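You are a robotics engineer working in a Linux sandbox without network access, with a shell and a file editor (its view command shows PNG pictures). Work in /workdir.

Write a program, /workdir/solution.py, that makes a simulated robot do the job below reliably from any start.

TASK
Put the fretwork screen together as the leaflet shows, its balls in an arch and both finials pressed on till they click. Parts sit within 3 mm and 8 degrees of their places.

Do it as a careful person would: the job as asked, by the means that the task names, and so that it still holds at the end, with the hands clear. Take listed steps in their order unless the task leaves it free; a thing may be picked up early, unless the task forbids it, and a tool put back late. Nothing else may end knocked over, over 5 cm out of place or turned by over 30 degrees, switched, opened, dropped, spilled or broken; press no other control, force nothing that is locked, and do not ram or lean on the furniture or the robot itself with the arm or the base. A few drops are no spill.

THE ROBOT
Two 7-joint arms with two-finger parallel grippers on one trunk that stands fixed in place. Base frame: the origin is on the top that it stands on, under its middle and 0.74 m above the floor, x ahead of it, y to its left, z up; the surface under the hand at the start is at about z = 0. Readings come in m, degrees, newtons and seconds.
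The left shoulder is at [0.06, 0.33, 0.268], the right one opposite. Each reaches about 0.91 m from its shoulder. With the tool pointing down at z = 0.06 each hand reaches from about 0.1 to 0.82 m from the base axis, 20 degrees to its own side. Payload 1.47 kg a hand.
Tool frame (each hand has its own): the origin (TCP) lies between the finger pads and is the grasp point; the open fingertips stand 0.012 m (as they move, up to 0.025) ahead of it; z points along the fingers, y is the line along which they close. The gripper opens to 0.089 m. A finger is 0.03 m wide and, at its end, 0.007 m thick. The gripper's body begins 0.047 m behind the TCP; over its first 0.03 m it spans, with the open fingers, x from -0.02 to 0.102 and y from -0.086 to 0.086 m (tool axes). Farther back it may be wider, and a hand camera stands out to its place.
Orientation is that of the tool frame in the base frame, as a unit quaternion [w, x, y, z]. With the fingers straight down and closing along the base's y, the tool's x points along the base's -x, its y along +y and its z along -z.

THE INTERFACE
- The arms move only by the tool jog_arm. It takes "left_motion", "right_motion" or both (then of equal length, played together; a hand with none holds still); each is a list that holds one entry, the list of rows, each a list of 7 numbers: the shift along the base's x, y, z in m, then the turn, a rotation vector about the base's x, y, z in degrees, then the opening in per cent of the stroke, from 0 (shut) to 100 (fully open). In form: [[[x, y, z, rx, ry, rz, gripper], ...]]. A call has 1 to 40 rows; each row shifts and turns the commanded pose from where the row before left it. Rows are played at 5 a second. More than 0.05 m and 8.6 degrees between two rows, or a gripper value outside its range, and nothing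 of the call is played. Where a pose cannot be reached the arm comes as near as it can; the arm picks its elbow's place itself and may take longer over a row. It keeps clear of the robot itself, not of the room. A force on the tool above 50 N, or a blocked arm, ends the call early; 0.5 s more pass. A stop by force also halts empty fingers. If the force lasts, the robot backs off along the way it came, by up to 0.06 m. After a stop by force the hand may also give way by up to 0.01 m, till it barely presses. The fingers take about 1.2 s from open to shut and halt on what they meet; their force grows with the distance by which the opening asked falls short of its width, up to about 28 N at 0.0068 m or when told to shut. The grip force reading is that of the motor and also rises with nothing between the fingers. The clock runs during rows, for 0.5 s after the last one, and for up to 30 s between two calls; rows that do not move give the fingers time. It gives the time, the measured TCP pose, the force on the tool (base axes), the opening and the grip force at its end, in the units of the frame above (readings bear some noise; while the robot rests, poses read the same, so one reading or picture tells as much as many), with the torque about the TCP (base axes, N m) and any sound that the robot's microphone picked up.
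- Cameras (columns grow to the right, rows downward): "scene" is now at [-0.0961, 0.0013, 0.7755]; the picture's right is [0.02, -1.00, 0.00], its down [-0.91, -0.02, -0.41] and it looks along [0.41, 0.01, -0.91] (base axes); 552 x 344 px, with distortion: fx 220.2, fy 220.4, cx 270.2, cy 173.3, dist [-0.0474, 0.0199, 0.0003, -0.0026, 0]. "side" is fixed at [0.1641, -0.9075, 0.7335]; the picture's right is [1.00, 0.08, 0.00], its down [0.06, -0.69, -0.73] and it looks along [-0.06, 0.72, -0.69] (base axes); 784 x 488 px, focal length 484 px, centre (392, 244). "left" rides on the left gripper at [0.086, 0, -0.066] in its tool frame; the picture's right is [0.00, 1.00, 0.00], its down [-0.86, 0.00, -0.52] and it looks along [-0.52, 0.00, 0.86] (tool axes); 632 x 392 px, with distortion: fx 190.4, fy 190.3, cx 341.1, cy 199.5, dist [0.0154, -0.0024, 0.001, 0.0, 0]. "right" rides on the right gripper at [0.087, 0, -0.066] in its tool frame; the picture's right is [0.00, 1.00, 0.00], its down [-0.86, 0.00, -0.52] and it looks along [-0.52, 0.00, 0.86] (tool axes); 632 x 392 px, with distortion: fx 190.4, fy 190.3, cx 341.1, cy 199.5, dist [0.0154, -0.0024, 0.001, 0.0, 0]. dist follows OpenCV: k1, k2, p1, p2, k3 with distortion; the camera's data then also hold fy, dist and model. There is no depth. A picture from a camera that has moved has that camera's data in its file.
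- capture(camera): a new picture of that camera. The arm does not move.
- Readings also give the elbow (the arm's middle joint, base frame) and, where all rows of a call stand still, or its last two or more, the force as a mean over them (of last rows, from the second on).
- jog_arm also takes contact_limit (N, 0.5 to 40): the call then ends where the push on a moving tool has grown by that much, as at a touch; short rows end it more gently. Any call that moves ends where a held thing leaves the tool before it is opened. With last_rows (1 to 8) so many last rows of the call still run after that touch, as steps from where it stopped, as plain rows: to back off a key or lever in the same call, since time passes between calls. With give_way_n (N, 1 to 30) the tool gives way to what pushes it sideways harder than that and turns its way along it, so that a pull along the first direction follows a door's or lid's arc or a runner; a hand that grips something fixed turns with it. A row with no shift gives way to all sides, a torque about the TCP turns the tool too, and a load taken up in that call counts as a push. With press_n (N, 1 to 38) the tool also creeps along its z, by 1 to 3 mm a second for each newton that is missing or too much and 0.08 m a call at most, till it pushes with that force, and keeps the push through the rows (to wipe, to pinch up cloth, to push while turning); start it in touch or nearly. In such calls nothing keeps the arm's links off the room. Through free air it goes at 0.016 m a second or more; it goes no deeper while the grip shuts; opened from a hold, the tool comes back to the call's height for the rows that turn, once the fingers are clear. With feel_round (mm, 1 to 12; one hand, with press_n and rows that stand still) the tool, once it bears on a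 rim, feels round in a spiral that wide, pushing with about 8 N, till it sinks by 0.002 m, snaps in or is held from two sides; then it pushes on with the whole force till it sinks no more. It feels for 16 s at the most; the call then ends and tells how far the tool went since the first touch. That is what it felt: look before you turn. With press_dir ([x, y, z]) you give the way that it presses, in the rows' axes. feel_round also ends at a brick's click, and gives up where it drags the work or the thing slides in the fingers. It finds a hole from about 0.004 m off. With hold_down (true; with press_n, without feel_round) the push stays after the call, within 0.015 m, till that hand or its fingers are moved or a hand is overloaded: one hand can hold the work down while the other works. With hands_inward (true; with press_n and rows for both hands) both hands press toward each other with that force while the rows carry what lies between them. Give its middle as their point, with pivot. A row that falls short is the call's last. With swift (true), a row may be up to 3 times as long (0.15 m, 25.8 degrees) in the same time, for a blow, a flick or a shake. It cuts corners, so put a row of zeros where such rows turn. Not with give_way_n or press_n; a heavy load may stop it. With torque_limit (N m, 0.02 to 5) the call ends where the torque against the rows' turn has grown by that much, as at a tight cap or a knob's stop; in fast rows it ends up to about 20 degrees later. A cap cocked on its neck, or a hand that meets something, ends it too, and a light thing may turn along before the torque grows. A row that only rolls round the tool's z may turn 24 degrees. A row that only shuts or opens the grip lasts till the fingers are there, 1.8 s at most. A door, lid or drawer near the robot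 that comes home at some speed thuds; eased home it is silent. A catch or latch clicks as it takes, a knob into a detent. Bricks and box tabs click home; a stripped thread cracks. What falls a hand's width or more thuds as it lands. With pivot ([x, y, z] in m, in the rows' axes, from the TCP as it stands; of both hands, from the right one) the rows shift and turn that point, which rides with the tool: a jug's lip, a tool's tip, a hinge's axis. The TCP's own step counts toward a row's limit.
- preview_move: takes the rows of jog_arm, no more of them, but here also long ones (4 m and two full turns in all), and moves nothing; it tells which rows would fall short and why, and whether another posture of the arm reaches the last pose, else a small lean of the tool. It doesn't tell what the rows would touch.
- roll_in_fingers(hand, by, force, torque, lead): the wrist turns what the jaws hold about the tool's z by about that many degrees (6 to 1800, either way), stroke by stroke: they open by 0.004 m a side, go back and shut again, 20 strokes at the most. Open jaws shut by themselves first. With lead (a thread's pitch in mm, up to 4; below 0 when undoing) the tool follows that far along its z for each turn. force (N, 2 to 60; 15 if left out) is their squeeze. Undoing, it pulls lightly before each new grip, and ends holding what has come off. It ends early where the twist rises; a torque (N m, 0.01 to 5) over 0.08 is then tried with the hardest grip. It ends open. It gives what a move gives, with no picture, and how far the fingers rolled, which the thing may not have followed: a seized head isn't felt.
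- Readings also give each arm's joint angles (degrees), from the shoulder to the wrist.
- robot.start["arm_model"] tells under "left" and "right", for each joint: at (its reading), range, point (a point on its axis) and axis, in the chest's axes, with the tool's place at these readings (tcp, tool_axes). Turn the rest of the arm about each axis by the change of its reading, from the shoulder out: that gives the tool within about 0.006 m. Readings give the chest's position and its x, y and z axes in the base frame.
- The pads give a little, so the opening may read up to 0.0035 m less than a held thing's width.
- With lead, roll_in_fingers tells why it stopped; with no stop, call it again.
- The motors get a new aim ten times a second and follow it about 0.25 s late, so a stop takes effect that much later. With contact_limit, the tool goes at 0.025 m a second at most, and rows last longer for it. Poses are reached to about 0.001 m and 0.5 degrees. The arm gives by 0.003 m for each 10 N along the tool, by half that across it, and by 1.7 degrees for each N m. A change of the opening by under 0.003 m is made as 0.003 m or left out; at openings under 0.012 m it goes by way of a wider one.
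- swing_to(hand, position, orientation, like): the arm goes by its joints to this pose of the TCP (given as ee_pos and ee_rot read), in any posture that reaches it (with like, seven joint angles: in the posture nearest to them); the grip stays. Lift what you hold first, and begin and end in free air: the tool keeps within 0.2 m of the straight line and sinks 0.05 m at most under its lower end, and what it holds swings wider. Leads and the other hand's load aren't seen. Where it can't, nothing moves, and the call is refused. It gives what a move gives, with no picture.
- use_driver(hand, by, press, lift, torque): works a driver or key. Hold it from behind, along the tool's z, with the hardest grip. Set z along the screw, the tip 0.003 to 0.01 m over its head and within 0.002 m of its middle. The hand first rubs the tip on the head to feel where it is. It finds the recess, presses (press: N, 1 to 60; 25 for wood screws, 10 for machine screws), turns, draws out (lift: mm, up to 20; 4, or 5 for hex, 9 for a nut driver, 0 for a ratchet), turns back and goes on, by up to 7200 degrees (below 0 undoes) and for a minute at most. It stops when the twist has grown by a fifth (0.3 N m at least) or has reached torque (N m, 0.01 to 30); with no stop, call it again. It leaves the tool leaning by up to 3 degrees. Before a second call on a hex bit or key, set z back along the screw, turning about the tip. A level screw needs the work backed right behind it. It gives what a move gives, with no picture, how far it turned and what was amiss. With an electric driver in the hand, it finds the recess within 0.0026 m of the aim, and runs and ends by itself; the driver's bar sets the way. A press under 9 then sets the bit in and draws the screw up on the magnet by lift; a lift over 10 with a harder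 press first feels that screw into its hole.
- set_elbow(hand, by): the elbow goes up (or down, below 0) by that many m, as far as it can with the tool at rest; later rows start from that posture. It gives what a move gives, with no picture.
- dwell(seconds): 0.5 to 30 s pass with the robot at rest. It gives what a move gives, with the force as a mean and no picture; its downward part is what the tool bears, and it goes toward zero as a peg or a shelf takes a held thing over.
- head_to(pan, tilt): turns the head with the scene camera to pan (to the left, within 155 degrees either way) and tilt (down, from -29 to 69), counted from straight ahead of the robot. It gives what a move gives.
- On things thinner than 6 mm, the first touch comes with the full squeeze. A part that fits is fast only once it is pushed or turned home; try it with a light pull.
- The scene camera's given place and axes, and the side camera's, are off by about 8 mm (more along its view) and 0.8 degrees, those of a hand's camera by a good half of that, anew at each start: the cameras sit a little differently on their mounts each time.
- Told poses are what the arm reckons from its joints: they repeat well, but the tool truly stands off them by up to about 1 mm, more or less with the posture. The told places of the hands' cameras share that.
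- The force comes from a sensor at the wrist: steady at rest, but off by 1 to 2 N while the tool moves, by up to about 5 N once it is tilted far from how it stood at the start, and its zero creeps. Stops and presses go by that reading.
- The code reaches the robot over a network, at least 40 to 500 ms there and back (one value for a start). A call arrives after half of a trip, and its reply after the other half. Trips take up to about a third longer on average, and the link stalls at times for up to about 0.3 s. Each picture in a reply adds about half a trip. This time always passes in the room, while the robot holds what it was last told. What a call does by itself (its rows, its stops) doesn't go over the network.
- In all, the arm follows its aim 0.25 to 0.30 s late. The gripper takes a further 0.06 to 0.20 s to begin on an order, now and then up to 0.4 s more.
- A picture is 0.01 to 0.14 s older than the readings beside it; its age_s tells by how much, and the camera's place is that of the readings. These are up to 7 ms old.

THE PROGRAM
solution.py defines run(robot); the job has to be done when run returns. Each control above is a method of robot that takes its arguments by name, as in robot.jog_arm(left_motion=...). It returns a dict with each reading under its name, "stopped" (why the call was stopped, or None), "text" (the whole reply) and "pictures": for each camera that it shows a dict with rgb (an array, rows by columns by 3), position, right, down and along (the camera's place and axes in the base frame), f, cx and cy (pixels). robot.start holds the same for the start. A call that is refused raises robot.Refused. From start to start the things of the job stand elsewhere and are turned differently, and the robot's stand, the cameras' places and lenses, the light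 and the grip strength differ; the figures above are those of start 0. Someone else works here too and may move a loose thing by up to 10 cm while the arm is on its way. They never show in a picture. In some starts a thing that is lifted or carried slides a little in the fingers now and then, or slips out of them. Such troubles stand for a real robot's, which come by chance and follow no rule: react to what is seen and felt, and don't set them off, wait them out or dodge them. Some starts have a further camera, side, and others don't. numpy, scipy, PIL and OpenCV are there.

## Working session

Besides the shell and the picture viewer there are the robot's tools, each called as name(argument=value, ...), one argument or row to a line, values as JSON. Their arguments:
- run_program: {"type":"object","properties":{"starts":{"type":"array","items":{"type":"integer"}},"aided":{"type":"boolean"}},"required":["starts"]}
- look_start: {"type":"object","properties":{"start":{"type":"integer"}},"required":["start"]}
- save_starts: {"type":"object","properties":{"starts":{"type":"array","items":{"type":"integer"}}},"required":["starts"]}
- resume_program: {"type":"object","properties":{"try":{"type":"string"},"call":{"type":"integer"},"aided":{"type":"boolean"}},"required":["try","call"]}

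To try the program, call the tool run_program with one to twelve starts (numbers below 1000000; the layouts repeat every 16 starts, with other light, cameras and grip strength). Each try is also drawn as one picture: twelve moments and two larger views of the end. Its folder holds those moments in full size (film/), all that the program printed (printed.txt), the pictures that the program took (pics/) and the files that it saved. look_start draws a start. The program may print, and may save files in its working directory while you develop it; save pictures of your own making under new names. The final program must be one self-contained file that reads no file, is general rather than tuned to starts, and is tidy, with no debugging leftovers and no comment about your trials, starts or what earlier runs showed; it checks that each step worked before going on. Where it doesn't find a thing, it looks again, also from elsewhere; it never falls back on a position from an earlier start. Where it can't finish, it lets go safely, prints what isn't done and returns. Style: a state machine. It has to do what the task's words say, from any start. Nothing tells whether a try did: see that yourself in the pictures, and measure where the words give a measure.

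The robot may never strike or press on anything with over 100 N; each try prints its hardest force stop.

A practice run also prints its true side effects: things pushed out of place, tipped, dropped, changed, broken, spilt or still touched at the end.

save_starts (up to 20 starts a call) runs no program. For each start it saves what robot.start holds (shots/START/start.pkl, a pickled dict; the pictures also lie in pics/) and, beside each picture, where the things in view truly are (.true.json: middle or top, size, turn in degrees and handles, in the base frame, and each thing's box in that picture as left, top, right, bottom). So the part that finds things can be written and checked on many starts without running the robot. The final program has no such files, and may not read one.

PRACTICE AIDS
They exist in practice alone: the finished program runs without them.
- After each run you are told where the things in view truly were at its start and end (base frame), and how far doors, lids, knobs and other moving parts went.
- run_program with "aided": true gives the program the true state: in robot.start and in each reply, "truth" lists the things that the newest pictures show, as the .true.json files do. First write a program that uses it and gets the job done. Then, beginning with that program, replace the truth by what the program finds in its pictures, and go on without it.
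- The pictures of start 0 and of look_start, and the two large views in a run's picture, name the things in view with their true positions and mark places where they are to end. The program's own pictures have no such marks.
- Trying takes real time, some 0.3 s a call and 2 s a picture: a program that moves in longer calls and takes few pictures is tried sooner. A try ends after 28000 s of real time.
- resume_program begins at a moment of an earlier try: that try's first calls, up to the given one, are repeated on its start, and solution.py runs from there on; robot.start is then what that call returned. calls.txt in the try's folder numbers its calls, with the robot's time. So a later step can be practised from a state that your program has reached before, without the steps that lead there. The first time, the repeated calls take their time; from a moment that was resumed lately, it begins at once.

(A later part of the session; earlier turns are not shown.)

```bash
cd /workdir; cat src/00_head.py src/10_arm.py
```

```text
"""Assemble the fretwork screen: spindles, posts, balls, top rail, finials.

Everything is found in pictures by fitting the parts' known shapes.  Moves are planned against a
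model of the arms and of what has been seen.  The job is a state machine (class Job): each part is
found, taken, measured in the fingers, set in under force control and checked by eye.
Units are metres, degrees and newtons; poses are 4 x 4 matrices in the base frame.
"""
import collections
import copy
import functools
import itertools

import cv2
import numpy as np
from scipy.optimize import linear_sum_assignment
from scipy.sparse.csgraph import dijkstra
from scipy.spatial.transform import Rotation

X, Y, Z = np.eye(3)


class Setback(Exception):
    """A step did not work; the state machine decides what to do next."""


# ----------------------------------------------------------------------------- geometry

def unit(v):
    v = np.asarray(v, float)
    return v / np.maximum(np.linalg.norm(v, axis=-1, keepdims=True), 1e-12)


def turn(vector):
    """Rotation matrix of a rotation vector in degrees."""
    return Rotation.from_rotvec(np.radians(vector)).as_matrix()


def turn_between(a, b):
    """Rotation vector in degrees that takes the axes of pose a to those of pose b."""
    return np.degrees(Rotation.from_matrix(b[..., :3, :3] @ np.swapaxes(a[..., :3, :3], -1, -2)).as_rotvec())


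def pose(position=(0, 0, 0), rotation=np.eye(3)):
    T = np.eye(4)
    T[:3, :3], T[:3, 3] = rotation, position
    return T


def flat_pose(x, y, z, yaw):
    return pose((x, y, z), turn(Z * yaw))


def axis_pose(position, axis, across=X):
    """A pose whose z is axis and whose x is as near to across as can be."""
    z = unit(axis)
    y = np.cross(z, across)
    y = unit(y if np.linalg.norm(y) > 1e-3 else np.cross(z, Y))
    return pose(position, np.column_stack([np.cross(y, z), y, z]))


def inverse(T):
    return pose(-T[:3, :3].T @ T[:3, 3], T[:3, :3].T)


def apply(T, points):
    return np.asarray(points, float) @ T[:3, :3].T + T[:3, 3]


def shifted(T, shift):
    return pose(T[:3, 3] + shift, T[:3, :3])


def between(a, b, share):
    return pose(a[:3, 3] + share * (b[:3, 3] - a[:3, 3]), turn(share * turn_between(a, b)) @ a[:3, :3])


def distance(a, b):
    return float(np.linalg.norm(a[:3, 3] - b[:3, 3]))


def angle(a, b):
    return float(np.degrees(np.arccos(np.clip(unit(a) @ unit(b), -1, 1))))


def yaw_of(T):
    return float(np.degrees(np.arctan2(T[1, 0], T[0, 0])))


def heading(yaw):
    yaw = np.radians(yaw)
    return np.stack([np.cos(yaw), np.sin(yaw), 0 * yaw], -1)


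def tool_axes(yaw, lean=0.0):
    """Fingers down, the camera behind them as seen along yaw; lean tips them away from the camera."""
    return turn(Z * yaw) @ turn(-Y * lean) @ np.diag([-1.0, 1.0, -1.0])


def steps_between(a, b, shift, twist):
    return max(1, int(np.ceil(max(distance(a, b) / shift, np.linalg.norm(turn_between(a, b)) / twist) - 1e-6)))


def line_through(poses, shift=0.015, twist=6.0):
    """Closely spaced poses along the straight lines through the given ones."""
    line = [poses[0]]
    for a, b in zip(poses, poses[1:]):
        n = steps_between(a, b, shift, twist)
        line += [between(a, b, (i + 1) / n) for i in range(n)]
    return np.array(line)


def beads(points, radius, spacing=None):
    """Spheres (x, y, z, r) strung along a line through the points."""
    points = np.array(points, float)
    centres = [points[0]]
        n = int(np.ceil(np.linalg.norm(b - a) / (spacing or 0.9 * radius)))
        centres += [a + (b - a) * (i + 1) / n for i in range(n)]
    return np.column_stack([centres, np.full(len(centres), radius)])


def moved_spheres(T, spheres):
    return np.column_stack([apply(T, spheres[:, :3]), spheres[:, 3]])


class Solid:
    """An obstacle: a box of the given size about a pose, grown by a radius."""

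    def __init__(self, T, size=(0, 0, 0), radius=0.0):
        self.T, self.half, self.radius = T, np.asarray(size, float) / 2, radius
        span = np.abs(T[:3, :3]) @ self.half + radius
        self.low, self.high = T[:3, 3] - span, T[:3, 3] + span

    def distances(self, points):
        d = np.abs((points - self.T[:3, 3]) @ self.T[:3, :3]) - self.half
        return np.linalg.norm(np.maximum(d, 0), axis=-1) + np.minimum(d.max(-1), 0) - self.radius


def slab(low, high):
    low, high = np.array(low, float), np.array(high, float)
    return Solid(pose((low + high) / 2), high - low)


def rod(a, b, radius):
    a, b = np.array(a, float), np.array(b, float)
    return Solid(axis_pose((a + b) / 2, b - a), (0, 0, np.linalg.norm(b - a)), radius)


FAR = 0.04      # clearances beyond this are all the same


def clearance(centres, radii, solids):
    """Least gap between each set of spheres (sets, spheres, 3) and the solids."""
    gaps = np.full(centres.shape[:2], FAR)
    low, high = centres.min(0) - radii[:, None] - FAR, centres.max(0) + radii[:, None] + FAR
    for solid in solids:
        near = np.flatnonzero(np.all((low < solid.high) & (high > solid.low), 1))
        if len(near):
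            gaps[:, near] = np.minimum(gaps[:, near], solid.distances(centres[:, near]) - radii[near])
    return gaps.min(1)


def sphere_gap(a, radii_a, b, radii_b):
    """Least gap between sets of spheres a and b, set by set."""
    squares = (a * a).sum(-1)[..., :, None] + (b * b).sum(-1)[..., None, :] - 2 * a @ np.swapaxes(b, -1, -2)
    return (np.sqrt(np.maximum(squares, 0)) - radii_a[:, None] - radii_b).min((-1, -2))


# ----------------------------------------------------------------------------- the arms

STROKE = 0.0887
PALM = 0.047
UPPER_ARM = np.array([0.0525, 0, 0.293])
FOREARM = np.array([-0.0775, 0, 0.3425])
WRIST = np.array([-0.076, 0, 0.247])
HALF_TURN = np.diag([-1.0, -1.0, 1.0])
LINKS = [   # of the right arm, each in its joint's frame; the left arm is its mirror image
    np.vstack([beads([(0, 0, -0.25), (0, 0, -0.04)], 0.051, 0.03), beads([(0, -0.012, 0), (0, 0.03, 0)], 0.053)]),
    np.vstack([beads([(0, 0.086, 0), (0, 0.086, 0.105), (0, 0, 0.105)], 0.052), beads([(0, 0, 0.14), (0, 0, 0.22)], 0.048)]),
    beads([(0, 0, 0.25), (0.0525, -0.03, 0.293), (0.0525, 0.03, 0.293)], 0.05),
    beads([(0, -0.086, 0), (-0.0775, -0.078, 0.085), (-0.0775, 0, 0.085), (-0.0775, 0, 0.17)], 0.047),
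    beads([(0, 0, -0.15), (0, -0.05, -0.07), (0, -0.05, 0), (0, 0.03, 0)], 0.042),
    beads([(-0.035, 0.005, 0), (-0.076, 0, 0), (-0.076, 0, 0.085)], 0.043)]
MAST = [rod((0, 0, -0.1), (0, 0, 0.02), 0.056), rod((0, 0, 0), (0, 0, 0.11), 0.036),
        slab((-0.1, -0.028, 0.09), (0.076, 0.028, 0.135)), rod((0, 0, 0.12), (-0.05, 0, 0.72), 0.03),
        Solid(pose((-0.08, 0, 0.8)), radius=0.11)]


def finger_reach(gap):
    """How far the fingertips stand ahead of the TCP: they swing on links as they close."""
    return float(np.sqrt(0.055 ** 2 - (0.0355 - (STROKE - gap) / 2) ** 2) - 0.030)


def gripper_spheres(gap):
    """The gripper in the tool frame, with a margin that grows away from the fingertips."""
    tip, spheres = finger_reach(gap), []
    knuckle = [np.interp(gap, (0, 0.036, 0.053, STROKE), v) for v in ((0.044, 0.06, 0.067, 0.078), (-0.042, -0.047, -0.052, -0.067))]
    for s in (-1, 1):
        spheres += [(x, s * (gap / 2 + 0.0035), tip - back, 0.004)
                    for x in (-0.0115, -0.004, 0.004, 0.0115) for back in (0.0035, 0.011, 0.019, 0.028, 0.038)]
        spheres += [(x, s * (gap / 2 + 0.007), tip - back, 0.007) for x in (-0.004, 0.004) for back in (0.017, 0.027, 0.037)]
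        spheres += [(0, s * y, z, 0.013) for y, z in np.linspace((gap / 2 + 0.011, tip - 0.047), knuckle, 4)]
        spheres += [(x, s * y, -0.06, 0.016) for x in (-0.012, 0.012) for y in (0.012, 0.037)]
        spheres += [(0, s * 0.026, -0.082, 0.033), (0, s * 0.018, -0.108, 0.041), (0, s * 0.012, -0.14, 0.044),
                    (-0.044, s * 0.016, -0.094, 0.024), (-0.044, s * 0.016, -0.114, 0.024)]
    return np.array(spheres + [(0.092, 0, -0.078, 0.025), (0.068, 0, -0.098, 0.014), (0.05, 0, -0.11, 0.014)])


def axis_turns(axis, radians):
    c, s = np.cos(radians), np.sin(radians)
    o, i = np.zeros_like(c), np.ones_like(c)
    rows = [c, o, s, o, i, o, -s, o, c] if axis == 'y' else [c, -s, o, s, c, o, o, o, i]
    return np.stack(rows, -1).reshape(np.shape(radians) + (3, 3))


class Arm:
    """Kinematics and shape of one arm.  Postures are rows of seven joint angles."""

    def __init__(self, side, start):
        model = start['arm_model'][side]
        self.shoulder = np.array(start['chest position']) + model['point'][0]
        self.limits = np.array(model['range'], float)
        self.mirror = -1 if side == 'left' else 1
        self.signs = np.array([self.mirror, 1] * 3 + [self.mirror])
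        self.links = [spheres * [1, self.mirror, 1, 1] for spheres in LINKS]
        self.link_of = np.concatenate([np.full(len(s), i) for i, s in enumerate(self.links)])
        self.flange = rod(self.shoulder * [1, 1, 0] - 0.04 * Z, self.shoulder * [1, 1, 0] - 0.015 * Z, 0.068)

    def frames(self, postures):
        """Origins and axes of the six links and the tool."""
        q = np.radians(np.atleast_2d(postures) * self.signs)
        axes = list(itertools.accumulate((axis_turns('zy'[i % 2], q[:, i]) for i in range(7)), np.matmul))
        shoulder = np.broadcast_to(self.shoulder, (len(q), 3))
        elbow = shoulder + axes[2] @ UPPER_ARM
        wrist = elbow + axes[3] @ FOREARM
        origins = [shoulder, shoulder, shoulder, elbow, wrist, wrist, wrist + axes[5] @ WRIST]
        return np.stack(origins, 1), np.stack(axes[:6] + [axes[6] @ HALF_TURN], 1)

    def tool(self, posture):
        origins, axes = self.frames(posture)
        return pose(origins[0, 6], axes[0, 6])

    def slack(self, postures):
        return np.minimum(postures - self.limits[:, 0], self.limits[:, 1] - postures).min(-1)

    def droop(self, postures):
        """How far the elbow is below the heights at which a swing ends in the posture asked for."""
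        return np.maximum(self.shoulder[2] + 0.22 - self.frames(postures)[0][:, 3, 2], 0)

    def postures(self, T):
        """All postures that reach a pose, in closed form for a grid of last-joint angles."""
        q7 = np.radians(np.arange(-170, 171, 2.5))
        R6 = T[:3, :3] @ HALF_TURN @ axis_turns('z', -q7)
        wrist = T[:3, 3] - self.shoulder - R6 @ WRIST
        upper, fore, found = np.linalg.norm(UPPER_ARM), np.linalg.norm(FOREARM), []
        with np.errstate(invalid='ignore'):
            q4 = (np.arccos(((wrist ** 2).sum(1) - upper ** 2 - fore ** 2) / (2 * upper * fore))
                  + np.arcsin(UPPER_ARM[0] / upper) - np.arcsin(FOREARM[0] / fore))
            seen6 = np.einsum('nji,nj->ni', R6, wrist)
            spread = np.arccos((axis_turns('y', -q4) @ UPPER_ARM + FOREARM)[:, 2] / np.hypot(seen6[:, 0], seen6[:, 2]))
        for bend, s in itertools.product((1, -1), repeat=2):
            q6 = np.arctan2(-seen6[:, 0], seen6[:, 2]) + bend * spread
            R5 = R6 @ axis_turns('y', -q6)
            seen5 = np.einsum('nji,nj->ni', R5, wrist)
            q5 = np.arctan2(seen5[:, 1], -seen5[:, 0])
            R3 = R5 @ axis_turns('z', -q5) @ axis_turns('y', -q4)
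            found.append(np.column_stack([np.arctan2(s * R3[:, 1, 2], s * R3[:, 0, 2]), s * np.arccos(np.clip(R3[:, 2, 2], -1, 1)),
                                          np.arctan2(s * R3[:, 2, 1], -s * R3[:, 2, 0]), q4, q5, q6, q7]))
        q = (np.degrees(np.vstack(found)) * self.signs - self.limits[:, 0]) % 360 + self.limits[:, 0]
        return q[self.slack(q) > 3]

    def follow(self, postures, line):
        """Postures along a line of poses when the joints move as little as they can, as in a jog.

        Returns (starts, poses, 7), with NaN where the line is lost."""
        q, path = np.array(np.atleast_2d(postures), float), []
        for T in line:
            for _ in range(3):
                origins, axes = self.frames(q)
                pivots = np.stack([axes[:, i, :, 1 if i % 2 else 2] for i in range(7)], 1) * self.signs[:, None]
                J = np.concatenate([np.cross(pivots, origins[:, 6:] - origins), pivots], 2)
                miss = np.hstack([T[:3, 3] - origins[:, 6], 0.5 * np.cross(axes[:, 6], T[:3, :3], axis=-2).sum(-1)])
                step = J @ np.linalg.solve(np.swapaxes(J, 1, 2) @ J + 1e-6 * np.eye(6), miss[..., None])
                q = q + np.degrees(np.clip(step[..., 0], -0.2, 0.2))
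            path.append(np.where(np.abs(miss).max(1, keepdims=True) < 1e-3, q, np.nan))
        return np.stack(path, 1)

    def spheres(self, postures, tool):
        origins, axes = self.frames(postures)
        groups = self.links + [tool]
        centres = [origins[:, None, i] + s[:, :3] @ np.swapaxes(axes[:, i], 1, 2) for i, s in enumerate(groups)]
        return np.concatenate(centres, 1), np.concatenate([s[:, 3] for s in groups])

    def own_gap(self, centres, radii):
        """Least gap between links of this arm that can meet."""
        link = np.r_[self.link_of, np.full(len(radii) - len(self.link_of), 6)]
        clear_of_wrist = np.arange(len(radii)) >= len(self.link_of) - 1
        pairs = ((link == 0, link >= 3), ((link == 1) | (link == 2), link >= 5), (link == 3, clear_of_wrist))
        return np.min([sphere_gap(centres[:, a], radii[a], centres[:, b], radii[b]) for a, b in pairs], 0)


class Space:
    """Where one arm may go, given its tool's shape, the obstacles and the other arm."""
    LINK_MARGIN = 0.006
    TRAVEL_MARGIN = 0.012
    WEIGHTS = np.array([1.0, 1.0, 1.0, 1.0, 0.7, 0.7, 0.5])

    def __init__(self, arm, tool, solids, other):
        self.arm, self.tool, self.solids, self.other = arm, tool, solids, other
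        self.random = np.random.default_rng(0)

    def tool_gaps(self, poses):
        poses = np.asarray(poses)
        centres = self.tool[:, :3] @ np.swapaxes(poses[:, :3, :3], 1, 2) + poses[:, None, :3, 3]
        columns = [rod(self.arm.shoulder * [1, s, 0], self.arm.shoulder * [1, s, 1], 0.049) for s in (-1, 1)]
        return clearance(centres, self.tool[:, 3], self.solids + columns)

    def gaps(self, postures, with_tool=True):
        """Clearance of each posture; that of the tool from the room may be left out."""
        centres, radii = self.arm.spheres(postures, self.tool)
        moving = slice(len(self.arm.links[0]), len(radii) if with_tool else len(self.arm.link_of))
        grown = radii + self.LINK_MARGIN * (np.arange(len(radii)) < len(self.arm.link_of))
        gaps = np.minimum(clearance(centres[:, moving], grown[moving], self.solids), self.arm.own_gap(centres, radii))
        low, high = centres.min((0, 1)) - 0.16, centres.max((0, 1)) + 0.16
        near = self.other[np.all((self.other[:, :3] > low) & (self.other[:, :3] < high), 1)]
        if len(near):
            gaps = np.minimum(gaps, sphere_gap(centres, grown, near[:, :3], near[:, 3]) - self.LINK_MARGIN)
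        return gaps

    def effort(self, a, b):
        return np.linalg.norm((a - b) * self.WEIGHTS, axis=-1)

    def line_gap(self, posture, poses, with_tool=True):
        """Clearance of a jog through the poses; below zero too if a joint would run out."""
        path = self.arm.follow(posture, line_through(poses))[0]
        if not np.all(self.arm.slack(path) > 1):
            return -1.0
        return float(self.gaps(path, with_tool).min())

    def postures_for(self, poses, near):
        """Postures for the first pose from which a jog leads through the others, and their costs."""
        line = line_through(poses[::-1], 0.025, 10)
        ends = self.arm.postures(line[0])
        if len(ends):
            gaps = self.gaps(ends, False)
            ends = ends[gaps > 0]
            ends = ends[np.argsort(self.strain(ends, gaps[gaps > 0]) + self.effort(ends, near))[:60:4]]
        if len(ends):
            paths = self.arm.follow(ends, line)
            paths = paths[np.all(self.arm.slack(paths) > 3, 1)]
            if len(paths):
                flat = paths.reshape(-1, 7)
                gaps = self.gaps(flat, False)
                strain = np.where(gaps > 0, self.strain(flat, gaps), np.inf).reshape(len(paths), -1).max(1)
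                costs = strain + self.effort(paths[:, -1], near)
                return [(costs[i], paths[i, -1]) for i in np.argsort(costs) if np.isfinite(costs[i])]
        return []

    def strain(self, postures, gaps):
        """What speaks against a posture, in degrees of joint travel that it is worth to avoid it."""
        if not len(postures):
            return np.zeros(0)
        return (6000 * np.maximum(0.025 - gaps, 0) + 4 * np.maximum(15 - self.arm.slack(postures), 0)
                + 1500 * self.arm.droop(postures) + 4 * np.maximum(45 - postures[:, 3], 0))

    def swing_is_clear(self, a, b, ends):
        """Whether the joints can go straight from a to b; margins shrink towards the route's ends."""
        path = np.linspace(a, b, int(np.abs(b - a).sum() / 5) + 3)
        for postures in (path[2::5], path):
            need = np.min([gap - 0.001 + 0.0004 * self.effort(postures, end) for end, gap in ends], 0)
            if np.any(self.gaps(postures) < np.minimum(need, self.TRAVEL_MARGIN)):
                return False
        return True

    def route(self, start, goal):
        """Postures to swing through, found on a roadmap that is checked only where it is used."""
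        nodes = np.array([start, goal], float)
        ends = list(zip(nodes, self.gaps(nodes)))
        verdicts = {}
        for spread in (0, 12, 25, 45, 70):
            if spread:
                more = start + self.random.uniform(0, 1, (80, 1)) * (goal - start) + self.random.normal(0, spread, (80, 7))
                more = more[(self.arm.slack(more) > 4) & (self.arm.droop(more) == 0)]
                nodes = np.vstack([nodes, more[self.gaps(more) > self.TRAVEL_MARGIN]]) if len(more) else nodes
            costs = self.effort(nodes[:, None], nodes[None]) + 25
            for (i, j), clear in verdicts.items():
                costs[i, j] = costs[j, i] = costs[i, j] * clear
            for _ in range(60):
                reach, before = dijkstra(costs, indices=0, return_predecessors=True)
                if not np.isfinite(reach[1]):
                    break
                way = [1]
                while way[0]:
                    way.insert(0, before[way[0]])
                for i, j in zip(way, way[1:]):
                    if (i, j) not in verdicts:
                        verdicts[i, j] = verdicts[j, i] = self.swing_is_clear(nodes[i], nodes[j], ends)
                    if not verdicts[i, j]:
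                        costs[i, j] = costs[j, i] = 0
                        break
                else:
                    return [q for i, j in zip(way, way[1:]) for q in self.gentle_steps(nodes[i], nodes[j])]
        return None

    def gentle_steps(self, a, b):
        """Split a swing till the tool stays near the straight line, as the controller demands."""
        track = self.arm.frames(np.linspace(a, b, 12))[0][:, 6]
        stray = np.linalg.norm(track - np.linspace(track[0], track[-1], 12), axis=1).max()
        if stray < 0.14 and track[:, 2].min() > min(track[0, 2], track[-1, 2]) - 0.035:
            return [b]
        return self.gentle_steps(a, (a + b) / 2) + self.gentle_steps((a + b) / 2, b)
```

```bash
cd /workdir; cat src/50_hand.py src/70_handling.py
```

```text
# ----------------------------------------------------------------------------- the robot

REST = np.array([-12, -47, 0, 55, 0, 50, 0])
LINE_OF_SIGHT = 11      # degrees from the fingers' direction to the middle of the picture's free part


class Body:
    """The robot with its latest readings, its two hands and its head."""

    def __init__(self, robot, bench):
        self.robot, self.readings = robot, dict(robot.start)
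        self.hands = [Hand(self, side, bench) for side in ('left', 'right')]
        self.whites = {}
        self.snaps = 0          # how many have been heard

    def call(self, control, **arguments):
        reply = getattr(self.robot, control)(**arguments)
        self.readings.update(reply)
        self.snaps += any(sound in str(reply.get('heard')) for sound in ('snap', 'click'))
        if reply.get('heard'):  # DEV
            print('   heard', reply['heard'])  # DEV
        return reply

    def view(self, camera, picture=None):
        picture = picture or self.robot.capture(camera=camera)['pictures'][camera]
        view = View(picture, camera_pose(picture), (8, 0.8) if camera == 'scene' else (5, 0.5))
        view.hide(np.vstack([hand.spheres() for hand in self.hands]))
        known = self.whites.setdefault(camera, [])
        known.append(view.table_colour())
        view.balance(np.median([white for white, _ in sorted(known, key=lambda item: -item[1])[:len(known) // 2 + 1]], 0))
        return view


class Hand:
    """One arm with its gripper and camera."""

    def __init__(self, body, side, bench):
        self.body, self.side, self.bench = body, side, bench
        self.arm = Arm(side, body.readings)
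        self.opening = STROKE
        self.part = None                # what it holds
        self.hold = np.eye(4)           # the pose of that part in the tool frame
        self.rail = None                # the bottom rail as this hand has measured it
        self.attempt = None             # the pose at which it is trying to work
        self.failures = []              # such poses at which it went wrong
        self.way_out = None             # in a tight spot: the pose to draw back to, and the opening to let go with
        self.told_mount = inverse(self.T) @ camera_pose(body.readings['pictures'][side])
        self.correction = np.eye(4)     # from the camera's told place to its true one
        self.wobble = (5, 0.5)

    def reading(self, name):
        return np.array(self.body.readings[f'{self.side}_{name}'], float)

    @property
    def T(self):
        return pose(self.reading('ee_pos'), Rotation.from_quat(np.roll(self.reading('ee_rot'), -1)).as_matrix())

    @property
    def posture(self):
        return self.reading('joint angles')

    @property
    def gap(self):
        return float(self.reading('finger_gap'))

    @property
    def mount(self):
        return self.told_mount @ self.correction

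    @property
    def load(self):
        return None if self.part is None else moved_spheres(self.hold, self.part.shape.spheres())

    @property
    def other(self):
        return next(hand for hand in self.body.hands if hand is not self)

    def spheres(self):
        centres, radii = self.arm.spheres(self.posture, gripper_spheres(self.gap))
        return np.column_stack([centres[0], radii])

    def space(self):
        """Where the arm may go as it is, with what it holds."""
        tool = gripper_spheres(self.gap)
        return Space(self.arm, tool if self.part is None else np.vstack([tool, self.load]), self.bench.solids(), self.other.spheres())

    def work_space(self, gap, without=(), extra=()):
        """Where the bare arm may go with its fingers at a gap, once the other arm rests."""
        centres, radii = self.other.arm.spheres(REST * self.other.arm.signs, gripper_spheres(STROKE))
        return Space(self.arm, gripper_spheres(gap), self.bench.solids(without) + list(extra), np.column_stack([centres[0], radii]))

    def grudge(self, T):
        """The cost of trying again much as before."""
        return 120 * sum(distance(T, bad) < 0.03 and np.linalg.norm(turn_between(T, bad)) < 35 for bad in self.failures)

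    # --- moving

    def play(self, rows, **options):
        """Play rows of shifts and turns; returns why they were stopped, if they were."""
        rows = [[*map(float, row), float(np.clip(100 * self.opening / STROKE, 0, 100))] for row in rows]
        for first in range(0, len(rows), 40):
            reply = self.body.call('jog_arm', **{f'{self.side}_motion': [rows[first:first + 40]]}, **options)
            if reply['stopped']:
                print('   stopped:', reply['stopped'], self.T[:3, 3].round(4), self.reading('wrist_force'))  # DEV
                return reply['stopped']
        return None

    def jog(self, *poses, pace=0.03, settle=0, **options):
        """Move along straight lines through the poses, by pace a row at the most."""
        line = line_through([self.T, *poses], pace, min(8.0, 280 * pace))
        rows = [np.r_[b[:3, 3] - a[:3, 3], turn_between(a, b)] for a, b in zip(line, line[1:])]
        return self.play(rows + [np.zeros(6)] * settle, **options)

    def move(self, *poses, **options):
        """A jog through free air."""
        stop = self.jog(*poses, **options)
        if stop or distance(self.T, poses[-1]) > 0.008:
            raise Setback(f'the {self.side} hand did not get through: {stop or "it fell short"}')

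    def trim(self, T, tolerance=0.0004):
        """Take out what a move has missed of a pose."""
        for _ in range(2):
            if distance(self.T, T) > tolerance or np.linalg.norm(turn_between(self.T, T)) > 600 * tolerance:
                self.jog(T, pace=0.01, settle=1)

    def grip(self, opening):
        if abs(opening - self.opening) > 0.001:
            self.opening = opening
            self.play([np.zeros(6)] * 2)

    def swing(self, posture, space):
        """Go to a posture by the joints, planning anew if the arm strays; False if there is no way."""
        for _ in range(3):
            for step in space.route(self.posture, posture) or ():
                T = self.arm.tool(step)
                try:
                    reply = self.body.call('swing_to', hand=self.side, position=T[:3, 3].tolist(), like=step.tolist(),
                                           orientation=np.roll(Rotation.from_matrix(T[:3, :3]).as_quat(), 1).tolist())
                except self.body.robot.Refused:
                    print('   swing refused', step.round())  # DEV
                    return False
                if reply['stopped']:
                    raise Setback(f'the {self.side} arm was stopped: {reply["stopped"]}')
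                if np.array_equal(step, posture):
                    return True
                if np.abs(self.posture - step).max() > 12:
                    break
            else:
                break
        return False

    def rest(self):
        posture = REST * self.arm.signs
        for _ in range(3):
            if np.abs(self.posture - posture).max() < 15 or self.swing(posture, self.space()):
                return
            self.back_off()
        raise Setback(f'no clear way for the {self.side} arm to its rest')

    def draw_back(self):
        """Leave a tight spot by the way out that was noted on the way in."""
        if self.way_out:
            (T, opening), self.way_out = self.way_out, None
            if opening:
                self.grip(opening)
            if self.jog(T, pace=0.008, settle=1):
                raise Setback(f'the {self.side} hand was stopped as it drew back')

    def back_off(self, length=0.05):
        """Leave a tight spot by the straight way that is clearest."""
        space, back = self.space(), -self.T[:3, 2]
        ways = [back, Z, unit(back + Z), *unit(ring(6) + Z), *ring(6)]
        goals = [shifted(self.T, length * way) for way in ways]
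        gaps = [space.tool_gaps(line_through([self.T, goal], 0.008)[1:]).mean() - 0.0005 * i
                + min(space.line_gap(self.posture, [self.T, goal], False), 0) for i, goal in enumerate(goals)]
        self.jog(goals[int(np.argmax(gaps))], pace=0.005, contact_limit=12)

    def jog_way(self, line, space, approach):
        """The cheapest clear jog to the start of a line that can then go on along it: (cost, poses) or None."""
        here, there = self.T, line[0]
        if np.linalg.norm(turn_between(here, there)) > 170:
            return None
        ends = space.tool_gaps([here, there])
        for lift, bulge in ((None, 0), (0, 0), (0.04, 0), (0.09, 0), (0.15, 0), (0.04, 0.08), (0.15, 0.08), (0.23, 0.04)):
            via = []
            if lift is not None:
                height = max(here[2, 3], there[2, 3]) + lift
                via = [shifted(T, Z * (height - T[2, 3])) for T in (here, there)]
                via.insert(1, shifted(between(*via, 0.5), X * bulge))
            poses = line_through([here, *via, there], 0.012, 6)
            away = [np.linalg.norm(poses[:, :3, 3] - T[:3, 3], axis=1) for T in (here, there)]
            need = np.minimum(np.minimum(*(gap - 0.001 + 0.15 * d for gap, d in zip(ends, away))), space.TRAVEL_MARGIN)
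            if np.all(space.tool_gaps(poses) >= need):
                travel = self.arm.follow(self.posture, np.concatenate([poses[::2], [there]]))[0]
                if not np.all(self.arm.slack(travel) > 3) or np.abs(np.diff(travel, axis=0)).max() > 25:
                    return None
                gaps = space.gaps(travel, False)
                if gaps.min() > min(0.004, gaps[0] - 0.001):
                    onward = self.arm.follow(travel[-1], line_through(line))[0]
                    if not np.all(self.arm.slack(onward) > 3) or approach.gaps(onward, False).min() <= 0:
                        return None
                    effort = space.effort(travel[1:], travel[:-1]).sum()
                    return 0.6 * effort + approach.strain(onward, approach.gaps(onward, False)).max(), via + [there]
        return None

    def go(self, choices, approach=None, patience=6):
        """Go to the start of the best of some lines of poses, given as (cost, line); returns its index.

        approach is the space in which the line itself will be followed."""
        space, ways = self.space(), []
        approach = approach or space
        for tried, i in enumerate(np.argsort([cost for cost, _ in choices], kind='stable')[:60]):
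            cost, line = choices[i]
            if len(ways) > 2 and (tried >= patience or cost + 40 > min(way[0] for way in ways)):
                break
            jog = self.jog_way(line, space, approach)
            if jog:
                ways.append((cost + jog[0], i, None))
            if not jog or jog[0] > 150:
                ways += [(cost + effort + (80 if self.part is None else 200), i, posture)
                         for effort, posture in approach.postures_for(line, self.posture)[:2]]
        for _, i, posture in sorted(ways, key=lambda way: way[0])[:6]:
            if posture is None:
                jog = self.jog_way(choices[i][1], space, approach)
                if not jog:
                    continue
                self.move(*jog[1], pace=0.045 if self.part is None else 0.03, settle=1)
            elif space.gaps(posture)[0] <= 0 or not self.swing(posture, space):
                continue
            if approach.line_gap(self.posture, choices[i][1], False) > -0.003:
                return i
        raise Setback(f'the {self.side} hand cannot get there')

    # --- looking

    def look(self):
        view = self.body.view(self.side)
        view.tool, view.told = self.T, self.T @ self.told_mount
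        view.T, view.wobble = view.told @ self.correction, np.array(self.wobble)
        return view

    def steady_look(self):
        self.play([np.zeros(6)])
        return self.look()

    def viewpoint(self, target, reach, yaw, tilt):
        """The tool pose whose camera sees the target from a distance, tilted from straight down towards yaw."""
        R = tool_axes(yaw, tilt - LINE_OF_SIGHT)
        sight = np.sin(np.radians(tilt)) * heading(yaw) - np.cos(np.radians(tilt)) * Z
        return pose(target - reach * sight - R @ self.mount[:3, 3], R)

    def look_at(self, target, reach, yaw, tilt, leeway=1.0, without=()):
        """Take a picture of a point from as near the wished viewpoint as the arm gets with a free line of sight."""
        space = self.space()
        options = [(abs(a) / leeway + 3 * abs(b) + 400 * (r - 1), self.viewpoint(target, reach * r, yaw + a, tilt + b))
                   for a in range(-180, 180, 20) for b in (0, -15, 15) for r in (1, 1.2, 1.45)]
        poses = np.array([T for _, T in options])
        eyes = (poses @ self.mount)[:, :3, 3]
        screens = self.bench.screens(without) + [rod(self.arm.shoulder * [1, s, 0], self.arm.shoulder * [1, s, 1], 0.05) for s in (-1, 1)]
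        usable = (space.tool_gaps(poses) > 0.015) & ~hidden(target, eyes, [s for s in screens if s.distances(target) > 0.004])
        self.go([(3 * cost, [T]) for (cost, T), good in zip(options, usable) if good], patience=3)
        return self.steady_look()


# ----------------------------------------------------------------------------- taking and setting down

# width: between the pads; height: of the pinch over the part's foot; insets: of the pinch from the
# fingertips, the best first; spin: the turns about its axis after which the part looks the same
Pinch = collections.namedtuple('Pinch', 'width height insets spin')
PINCHES = {**dict.fromkeys(SHOULDERS, Pinch(0.012, 0.128, (0.017, 0.011, 0.005), 15)),
           'post': Pinch(0.028, 0.13, (0.018, 0.011), 90),
           'ball': Pinch(0.035, 0.016, (0.01, 0.006), 15),
           'finial': Pinch(0.026, 0.018, (0.009, 0.006), 15),
           'top rail': Pinch(0.036, 0.009, (0.006, 0.0035), 180)}

# line: the tool's poses before, at and after the act; hold: the part's pose in the tool frame
Way = collections.namedtuple('Way', 'cost line hold opening style')

# poses: of the part, all as good; entry: as for a seat; leeway: how far above the pose it may be let go
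Goal = collections.namedtuple('Goal', 'poses entry leeway')

STANDOFF = 0.06
TIGHT = 0.0015          # the least clearance of the fingers
LET_GO = 0.014          # how far the fingers open to let go
TOUCH = 6.0             # the force that counts as a touch
NUDGE = 14.0            # the force that leads a part along a chamfer
FIRM = 45.0             # the hardest push on a finial


def backed(T, length):
    return T @ pose(-Z * length)


def crowding(gaps):
    return 8000 * np.maximum(0.012 - gaps, 0)


def line_gaps(space, lines):
    lines = np.asarray(lines)
    return space.tool_gaps(lines.reshape(-1, 4, 4)).reshape(lines.shape[:2]).min(1)


@functools.cache
def holds(kind):
    """All ways to pinch a part across its axis: (style, the tool's pose in the part's frame)."""
    pinch = PINCHES[kind]
    return [((lean, rank), backed(pose(Z * pinch.height, tool_axes(spin, lean)), finger_reach(pinch.width) - inset))
            for lean in range(-90, 91, 15) for spin in range(0, 360, pinch.spin) for rank, inset in enumerate(pinch.insets)]


def frames(part):
    """The poses that stand for the part as it lies; a ball's bore has two ends."""
    if PINCHES[part.kind].spin > 15:
        return [part.T]
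    axes = [part.T[:3, 2]] + [-part.T[:3, 2]] * (part.kind == 'ball')
    return [part.shape.centred(part.middle, axis, X if abs(axis[2]) > 0.97 else Z) for axis in axes]


def ways_to_take(hand, part, extra=()):
    """The grips that the gripper has room for, the best first."""
    width, bench = PINCHES[part.kind].width, hand.bench
    grips = [(style, frame @ tool, inverse(tool)) for frame in frames(part) for style, tool in holds(part.kind)]
    grips = [grip for grip in grips if grip[1][2, 2] < -0.45]
    if not grips:
        return []
    lift = TENON + 0.016 if part.kind in UPRIGHTS else 0.03
    lines_in = [[backed(T, back) for back in np.linspace(0, STANDOFF, 5)] for _, T, _ in grips]
    lifts = line_gaps(hand.work_space(width, [part], extra), [[shifted(T, Z * up) for up in np.linspace(0, lift, 3)] for _, T, _ in grips])
    ways, done = [], np.zeros(len(grips), bool)
    for spare, cost in ((0.022, 0), (0.011, 50)):
        roomy = hand.work_space(width + spare, [part] + bench.of_kind('board'), extra)
        roomy.solids = roomy.solids[1:]
        costs = cost + crowding(line_gaps(roomy, lines_in))
        fits = ~done & (np.minimum(lifts, line_gaps(hand.work_space(width + spare, (), extra), lines_in)) > TIGHT)
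        done |= fits & (costs < 50)
        for i in np.flatnonzero(fits):
            (lean, rank), T, hold = grips[i]
            awkward = 1.5 * angle(T[:3, 2], -Z) + abs(lean) + 40 * rank + hand.grudge(T)
            ways.append(Way(costs[i] + awkward, [lines_in[i][-1], T, shifted(T, Z * lift)], hold, width + spare, (lean, rank)))
    return sorted(ways, key=lambda way: way.cost)


def clutter(hand, part, T, hold):
    """The share of a held part that its camera sees against things of the same colour."""
    eye = (T @ hand.mount)[:3, 3]
    points = apply(T @ hold, np.outer(np.linspace(0, 1, 8), part.shape.high * Z))
    alike = [solid for thing in hand.bench.things if thing.shape.colour == part.shape.colour and thing is not part
             for solid in thing.shape.solids(thing.T, 0.004)]
    return hidden(eye, points + 0.25 * unit(points - eye), alike).mean()


def ways_to_set(hand, part, hold, goal):
    """The ways to bring a held part down to a goal and to leave it there, the best first."""
    width = PINCHES[part.kind].width
    spaces = [hand.work_space(gap, [part]) for gap in (width, width + LET_GO)]
    hover = 0.06 if part.kind in UPRIGHTS else 0.02
    heights, ways = np.arange(0, goal.entry + hover + 0.004, 0.004), []
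    for T in goal.poses:
        tools = [shifted(T @ inverse(hold), Z * height) for height in heights]
        gaps = np.min([space.tool_gaps(tools) for space in spaces], 0)
        lowest = max(np.flatnonzero(gaps < (0.004 if goal.entry else 0)), default=-1) + 1
        if lowest < len(heights) and heights[lowest] < goal.leeway - 0.004:
            away = [backed(tools[lowest], back) for back in np.linspace(0, STANDOFF, 5)]
            if spaces[1].tool_gaps(away).min() > 0:
                cost = 1500 * heights[lowest] + crowding(gaps[min(lowest + 2, len(gaps) - 1):].min()) + hand.grudge(tools[lowest])
                cost += 250 * clutter(hand, part, tools[-1], hold) if part.kind in UPRIGHTS else 0
                ways.append(Way(cost, [tools[-1], tools[lowest], away[-1]], hold, width + LET_GO, None))
    return sorted(ways, key=lambda way: way.cost)


def alike(a, b):
    return np.linalg.norm(turn_between(a.line[1], b.line[1])) < 20


def followable(hand, ways, space, count, surcharge=lambda way: 0):
    """Some good and unlike ways that the arm can follow, with the cost of its best and of what comes after."""
    tried, good, least = [], [], np.inf
    for way in ways:
        if len(tried) >= 40 or len(good) >= count or (len(good) >= count / 3 and way.cost > least):
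            break
        if not any(alike(way, other) for other in tried) and np.isfinite(surcharge(way)):
            tried.append(way)
            for strain, _ in space.postures_for(way.line, REST * hand.arm.signs)[:1]:
                good.append(way._replace(cost=way.cost + surcharge(way)))
                least = min(least, good[-1].cost + 0.5 * strain)
    return good, least


def plan(hand, part, goal=None, extra=()):
    """The grips on a part that the arm can make and with which it can then reach the goal."""
    space, onward = hand.work_space(PINCHES[part.kind].width, [part], extra), {}

    def cost_of_setting(way):
        if goal and way.style not in onward:
            onward[way.style] = followable(hand, ways_to_set(hand, part, way.hold, goal), space, 3)[1]
        return onward.get(way.style, 0)
    return followable(hand, ways_to_take(hand, part, extra), space, 12, cost_of_setting)[0]


def spun(T, now, kind):
    """Of the poses that are as good as T for a part, the one nearest to its pose now."""
    if PINCHES[kind].spin <= 15:
        return axis_pose(T[:3, 3], T[:3, 2], now[:3, 0])
    return min((T @ flat_pose(0, 0, 0, yaw) for yaw in range(0, 360, PINCHES[kind].spin)),
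               key=lambda other: np.linalg.norm(turn_between(now, other)))


def sight(hand, part, views):
    """Measure a part anew just before it is gripped."""
    fit = hand.bench.fit(part, [view.rigid() for view in views], 4 if len(views) == 1 else 2)
    print(f'   sight {part.kind} q{fit.quality:.2f} n{fit.seen} moved {1000 * (apply(fit.T, part.shape.middle) - part.middle).round(4)} turned {turn_between(part.T, fit.T).round(1)}')  # DEV
    hand.body.robot.note('fit', 'sight', part.kind, fit.T)  # DEV
    if fit.quality < 0.4:
        raise Setback(f'the {part.kind} is no longer where it was')
    if part.kind == 'top rail' and len(views) == 1:     # its holes look alike, so go by its ends too
        ends = plank_poses(views, 'red', part.shape.high, 1, hand.bench.screens([part]), part.middle, 0.11)[0][1]
        print('   ends', (ends - fit.T)[:2, 3].round(3))  # DEV
        if distance(ends, fit.T) > 0.03:
            raise Setback('the top rail is no longer where it was')
    part.T = fit.T
    if part.kind in SMALL_PARTS and part.tilt < 12:
        part.T = part.shape.centred(part.middle, Z * np.sign(part.T[2, 2]), part.T[:3, 0])


def has_hold(hand, part):
    return -0.0045 < hand.gap - PINCHES[part.kind].width < 0.003


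def take(hand, part, ways):
    """Grip a part and lift it."""
    hand.grip(ways[0].opening)
    way = ways[hand.go([(way.cost, way.line) for way in ways], hand.work_space(ways[0].opening, [part]))]
    print(f'   take {part.kind} {hand.side} style {way.style} cost {way.cost:.0f} opening {way.opening:.3f} yaw {yaw_of(way.line[1]):.0f} q {hand.posture.round()}')  # DEV
    hand.attempt, hand.way_out = way.line[1], (way.line[0], way.opening)
    hand.grip(way.opening)
    part.T, tool, views = way.line[1] @ way.hold, inverse(way.hold), [hand.steady_look()]
    sight(hand, part, views)
    if hand.jog(backed(part.T @ tool, STANDOFF - 0.008), part.T @ tool, pace=0.005, settle=1, contact_limit=TOUCH):
        raise Setback(f'something is in the way of the {part.kind}')
    sight(hand, part, views + [hand.look()])
    hand.trim(part.T @ tool, 0.0008)
    hand.grip(0)
    if not has_hold(hand, part):
        raise Setback(f'the fingers closed to {hand.gap:.4f} m on the {part.kind}')
    hold, height = inverse(hand.T) @ part.T, PINCHES[part.kind].height
    axis, point = unit(hold[:3, 2] * [1, 0, 1]), apply(hold, Z * height) * [1, 0, 1]
    stop = hand.jog(shifted(hand.T, way.line[2][:3, 3] - way.line[1][:3, 3]), pace=0.005, settle=2, contact_limit=NUDGE)
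    hand.way_out = (backed(hand.T, 0.03), way.opening)
    if stop or not has_hold(hand, part):
        raise Setback(f'the {part.kind} did not come up')
    hand.part, hand.hold, hand.way_out = part, axis_pose(point - axis * height, axis, hold[:3, 0] * [1, 0, 1]), None
    hand.bench.things.remove(part)


def measure_hold(hand, view):
    """See how the part sits in the fingers; that it has slid or tipped has to show plainly to be believed."""
    part, view = hand.part, view.rigid(view.tool)
    pivot = apply(hand.hold, Z * PINCHES[part.kind].height)
    spread = (0.7, 1.0, 0.7) + {'ball': (6, 6, 6), 'finial': (3, 5, 3)}.get(part.kind, (0.4, 1.2, 0.4))
    down = view.tool[2, :3] * [-1, 0, -1]
    fit = Fit(part.shape, hand.hold, [view], spread, 0.004, pivot=pivot)
    least = max(fit.quality + 0.1, 0.35)
    first = fit.quality  # DEV
    for slide, tip in itertools.product((0, 0.004, 0.008, 0.012, -0.004), (0, -6, 6, -14, 14)):
        T = pose(pivot + slide * down, turn(Y * tip)) @ shifted(hand.hold, -pivot)
        other = Fit(part.shape, T, [view], np.multiply(spread, (2, 1, 2, 1, 2, 1)), 0.004, pivot=pivot + slide * down)
        if other.quality > least:
            fit, least = other, other.quality
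    print(f'   hold {part.kind} q{first:.2f} {"SLID" * bool(first != fit.quality)} q{fit.quality:.2f} n{fit.seen} gap {hand.gap:.4f} moved {1000 * (apply(fit.T, Z * PINCHES[part.kind].height) - pivot).round(4)} turned {turn_between(hand.hold, fit.T).round(1)}')  # DEV
    hand.body.robot.note('fit', 'hold', part.kind, view.tool @ fit.T, view.tool @ hand.hold)  # DEV
    if fit.quality > 0.35:
        hand.hold = fit.T


def line_up(hand, goal, locate):
    """Bring the held part over its goal; returns the tool's pose with the part there, and how far above it to let go."""
    part = hand.part
    space = hand.work_space(PINCHES[part.kind].width)
    for _ in range(4):
        ways = followable(hand, ways_to_set(hand, part, hand.hold, goal), space, 9)[0]
        way = ways[hand.go([(way.cost, way.line) for way in ways], space)]
        hand.attempt, target = way.line[1], way.line[1] @ way.hold
        drop = target[2, 3] - goal.poses[0][2, 3]
        print(f'   set {part.kind} cost {way.cost:.0f} drop {drop:.3f} tool z {way.line[1][:3, 2].round(2)} x {way.line[1][:3, 0].round(2)} q {hand.posture.round()}')  # DEV
        view = hand.steady_look()
        if not has_hold(hand, part):
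            break
        measure_hold(hand, view)
        target = spun(locate(view), target, part.kind) if locate else shifted(target, -Z * drop)
        tool = target @ inverse(hand.hold)
        if distance(shifted(tool, Z * drop), way.line[1]) < 0.008 and np.linalg.norm(turn_between(tool, way.line[1])) < 6:
            return tool, drop
    raise Setback(f'the {part.kind} does not stay put in the fingers')


def set_down(hand, goal, locate=None):
    """Bring the held part to a goal and leave it there; locate gives the goal's pose from a close view.

    Where the part meets a rim it is lifted and measured again, and then also tried a little to each side."""
    part = hand.part
    for aside in (0 * X, 0 * X, *(0.003 * ring(5))):
        tool, drop = line_up(hand, goal, locate)
        tool, hand.way_out = shifted(tool, aside), (hand.T, None)
        above = shifted(tool, Z * (goal.entry + 0.006))
        hand.move(shifted(above, Z * 0.008), above, pace=0.008, settle=1)
        hand.trim(above)
        hand.jog(shifted(tool, Z * (drop if drop > 0.001 else -0.002)), pace=0.002, contact_limit=NUDGE)
        short = hand.T[2, 3] - tool[2, 3]
        print(f'   lowered: short {short - drop:.4f} lateral {1000 * (hand.T - tool)[:2, 3].round(4)} force {hand.reading("wrist_force")}')  # DEV
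        if not has_hold(hand, part):
            raise Setback(f'the {part.kind} has left the fingers')
        if short < goal.leeway:
            break
        print('   RIM')  # DEV
        hand.draw_back()
    else:
        raise Setback(f'the {part.kind} does not go into its place')
    opening = PINCHES[part.kind].width + LET_GO
    hand.grip(opening)
    part.T, hand.part, hand.way_out = tool @ hand.hold, None, (backed(hand.T, STANDOFF), opening)
    hand.bench.things.append(part)
    hand.draw_back()


def press_home(hand, finial):
    """Press a finial down with the tips of the shut fingers till it clicks."""
    hand.grip(0)
    reach, snaps = finger_reach(0), hand.body.snaps
    touches = [pose(apply(finial.T, finial.shape.high * Z) + Z * reach, tool_axes(yaw)) for yaw in range(0, 360, 30)]
    space = hand.work_space(0, [finial])
    lines = [[backed(T, 0.04), backed(T, -0.008)] for T in touches]
    choices = [(crowding(gap) + hand.grudge(line[1]), line) for line, gap in zip(lines, line_gaps(space, lines)) if gap > TIGHT]
    above, hand.attempt = choices[hand.go(choices, space)][1]
    fit = Fit(finial.shape, finial.T, [hand.steady_look().rigid()], (1.5, 1.5, 2, 2, 2, 1), 0.004, pivot=finial.T[:3, 3])
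    print(f'   press: q{fit.quality:.2f} moved {1000 * (fit.T - finial.T)[:3, 3].round(4)}')  # DEV
    hand.body.robot.note('fit', 'press', 'finial', fit.T)  # DEV
    touch = pose(apply(fit.T if fit.quality > 0.4 else finial.T, finial.shape.high * Z) + Z * reach, above[:3, :3])
    hand.way_out = (above, None)
    hand.move(backed(touch, 0.01), pace=0.008, settle=1)
    hand.trim(backed(touch, 0.01))
    hand.jog(backed(touch, -0.005), pace=0.0015, contact_limit=TOUCH)
    rest = hand.reading('wrist_force')[2]
    for _ in range(30):
        print(f'   pressing {hand.T[2, 3] - reach:.4f}', hand.reading('wrist_force'))  # DEV
        if (hand.body.snaps > snaps or hand.reading('wrist_force')[2] - rest > FIRM or hand.T[2, 3] < touch[2, 3] - 0.007
                or hand.play([-0.002 * np.r_[Z, 0, 0, 0]])):
            break
    hand.draw_back()
    if hand.body.snaps == snaps:
        raise Setback('the finial has not clicked')
```

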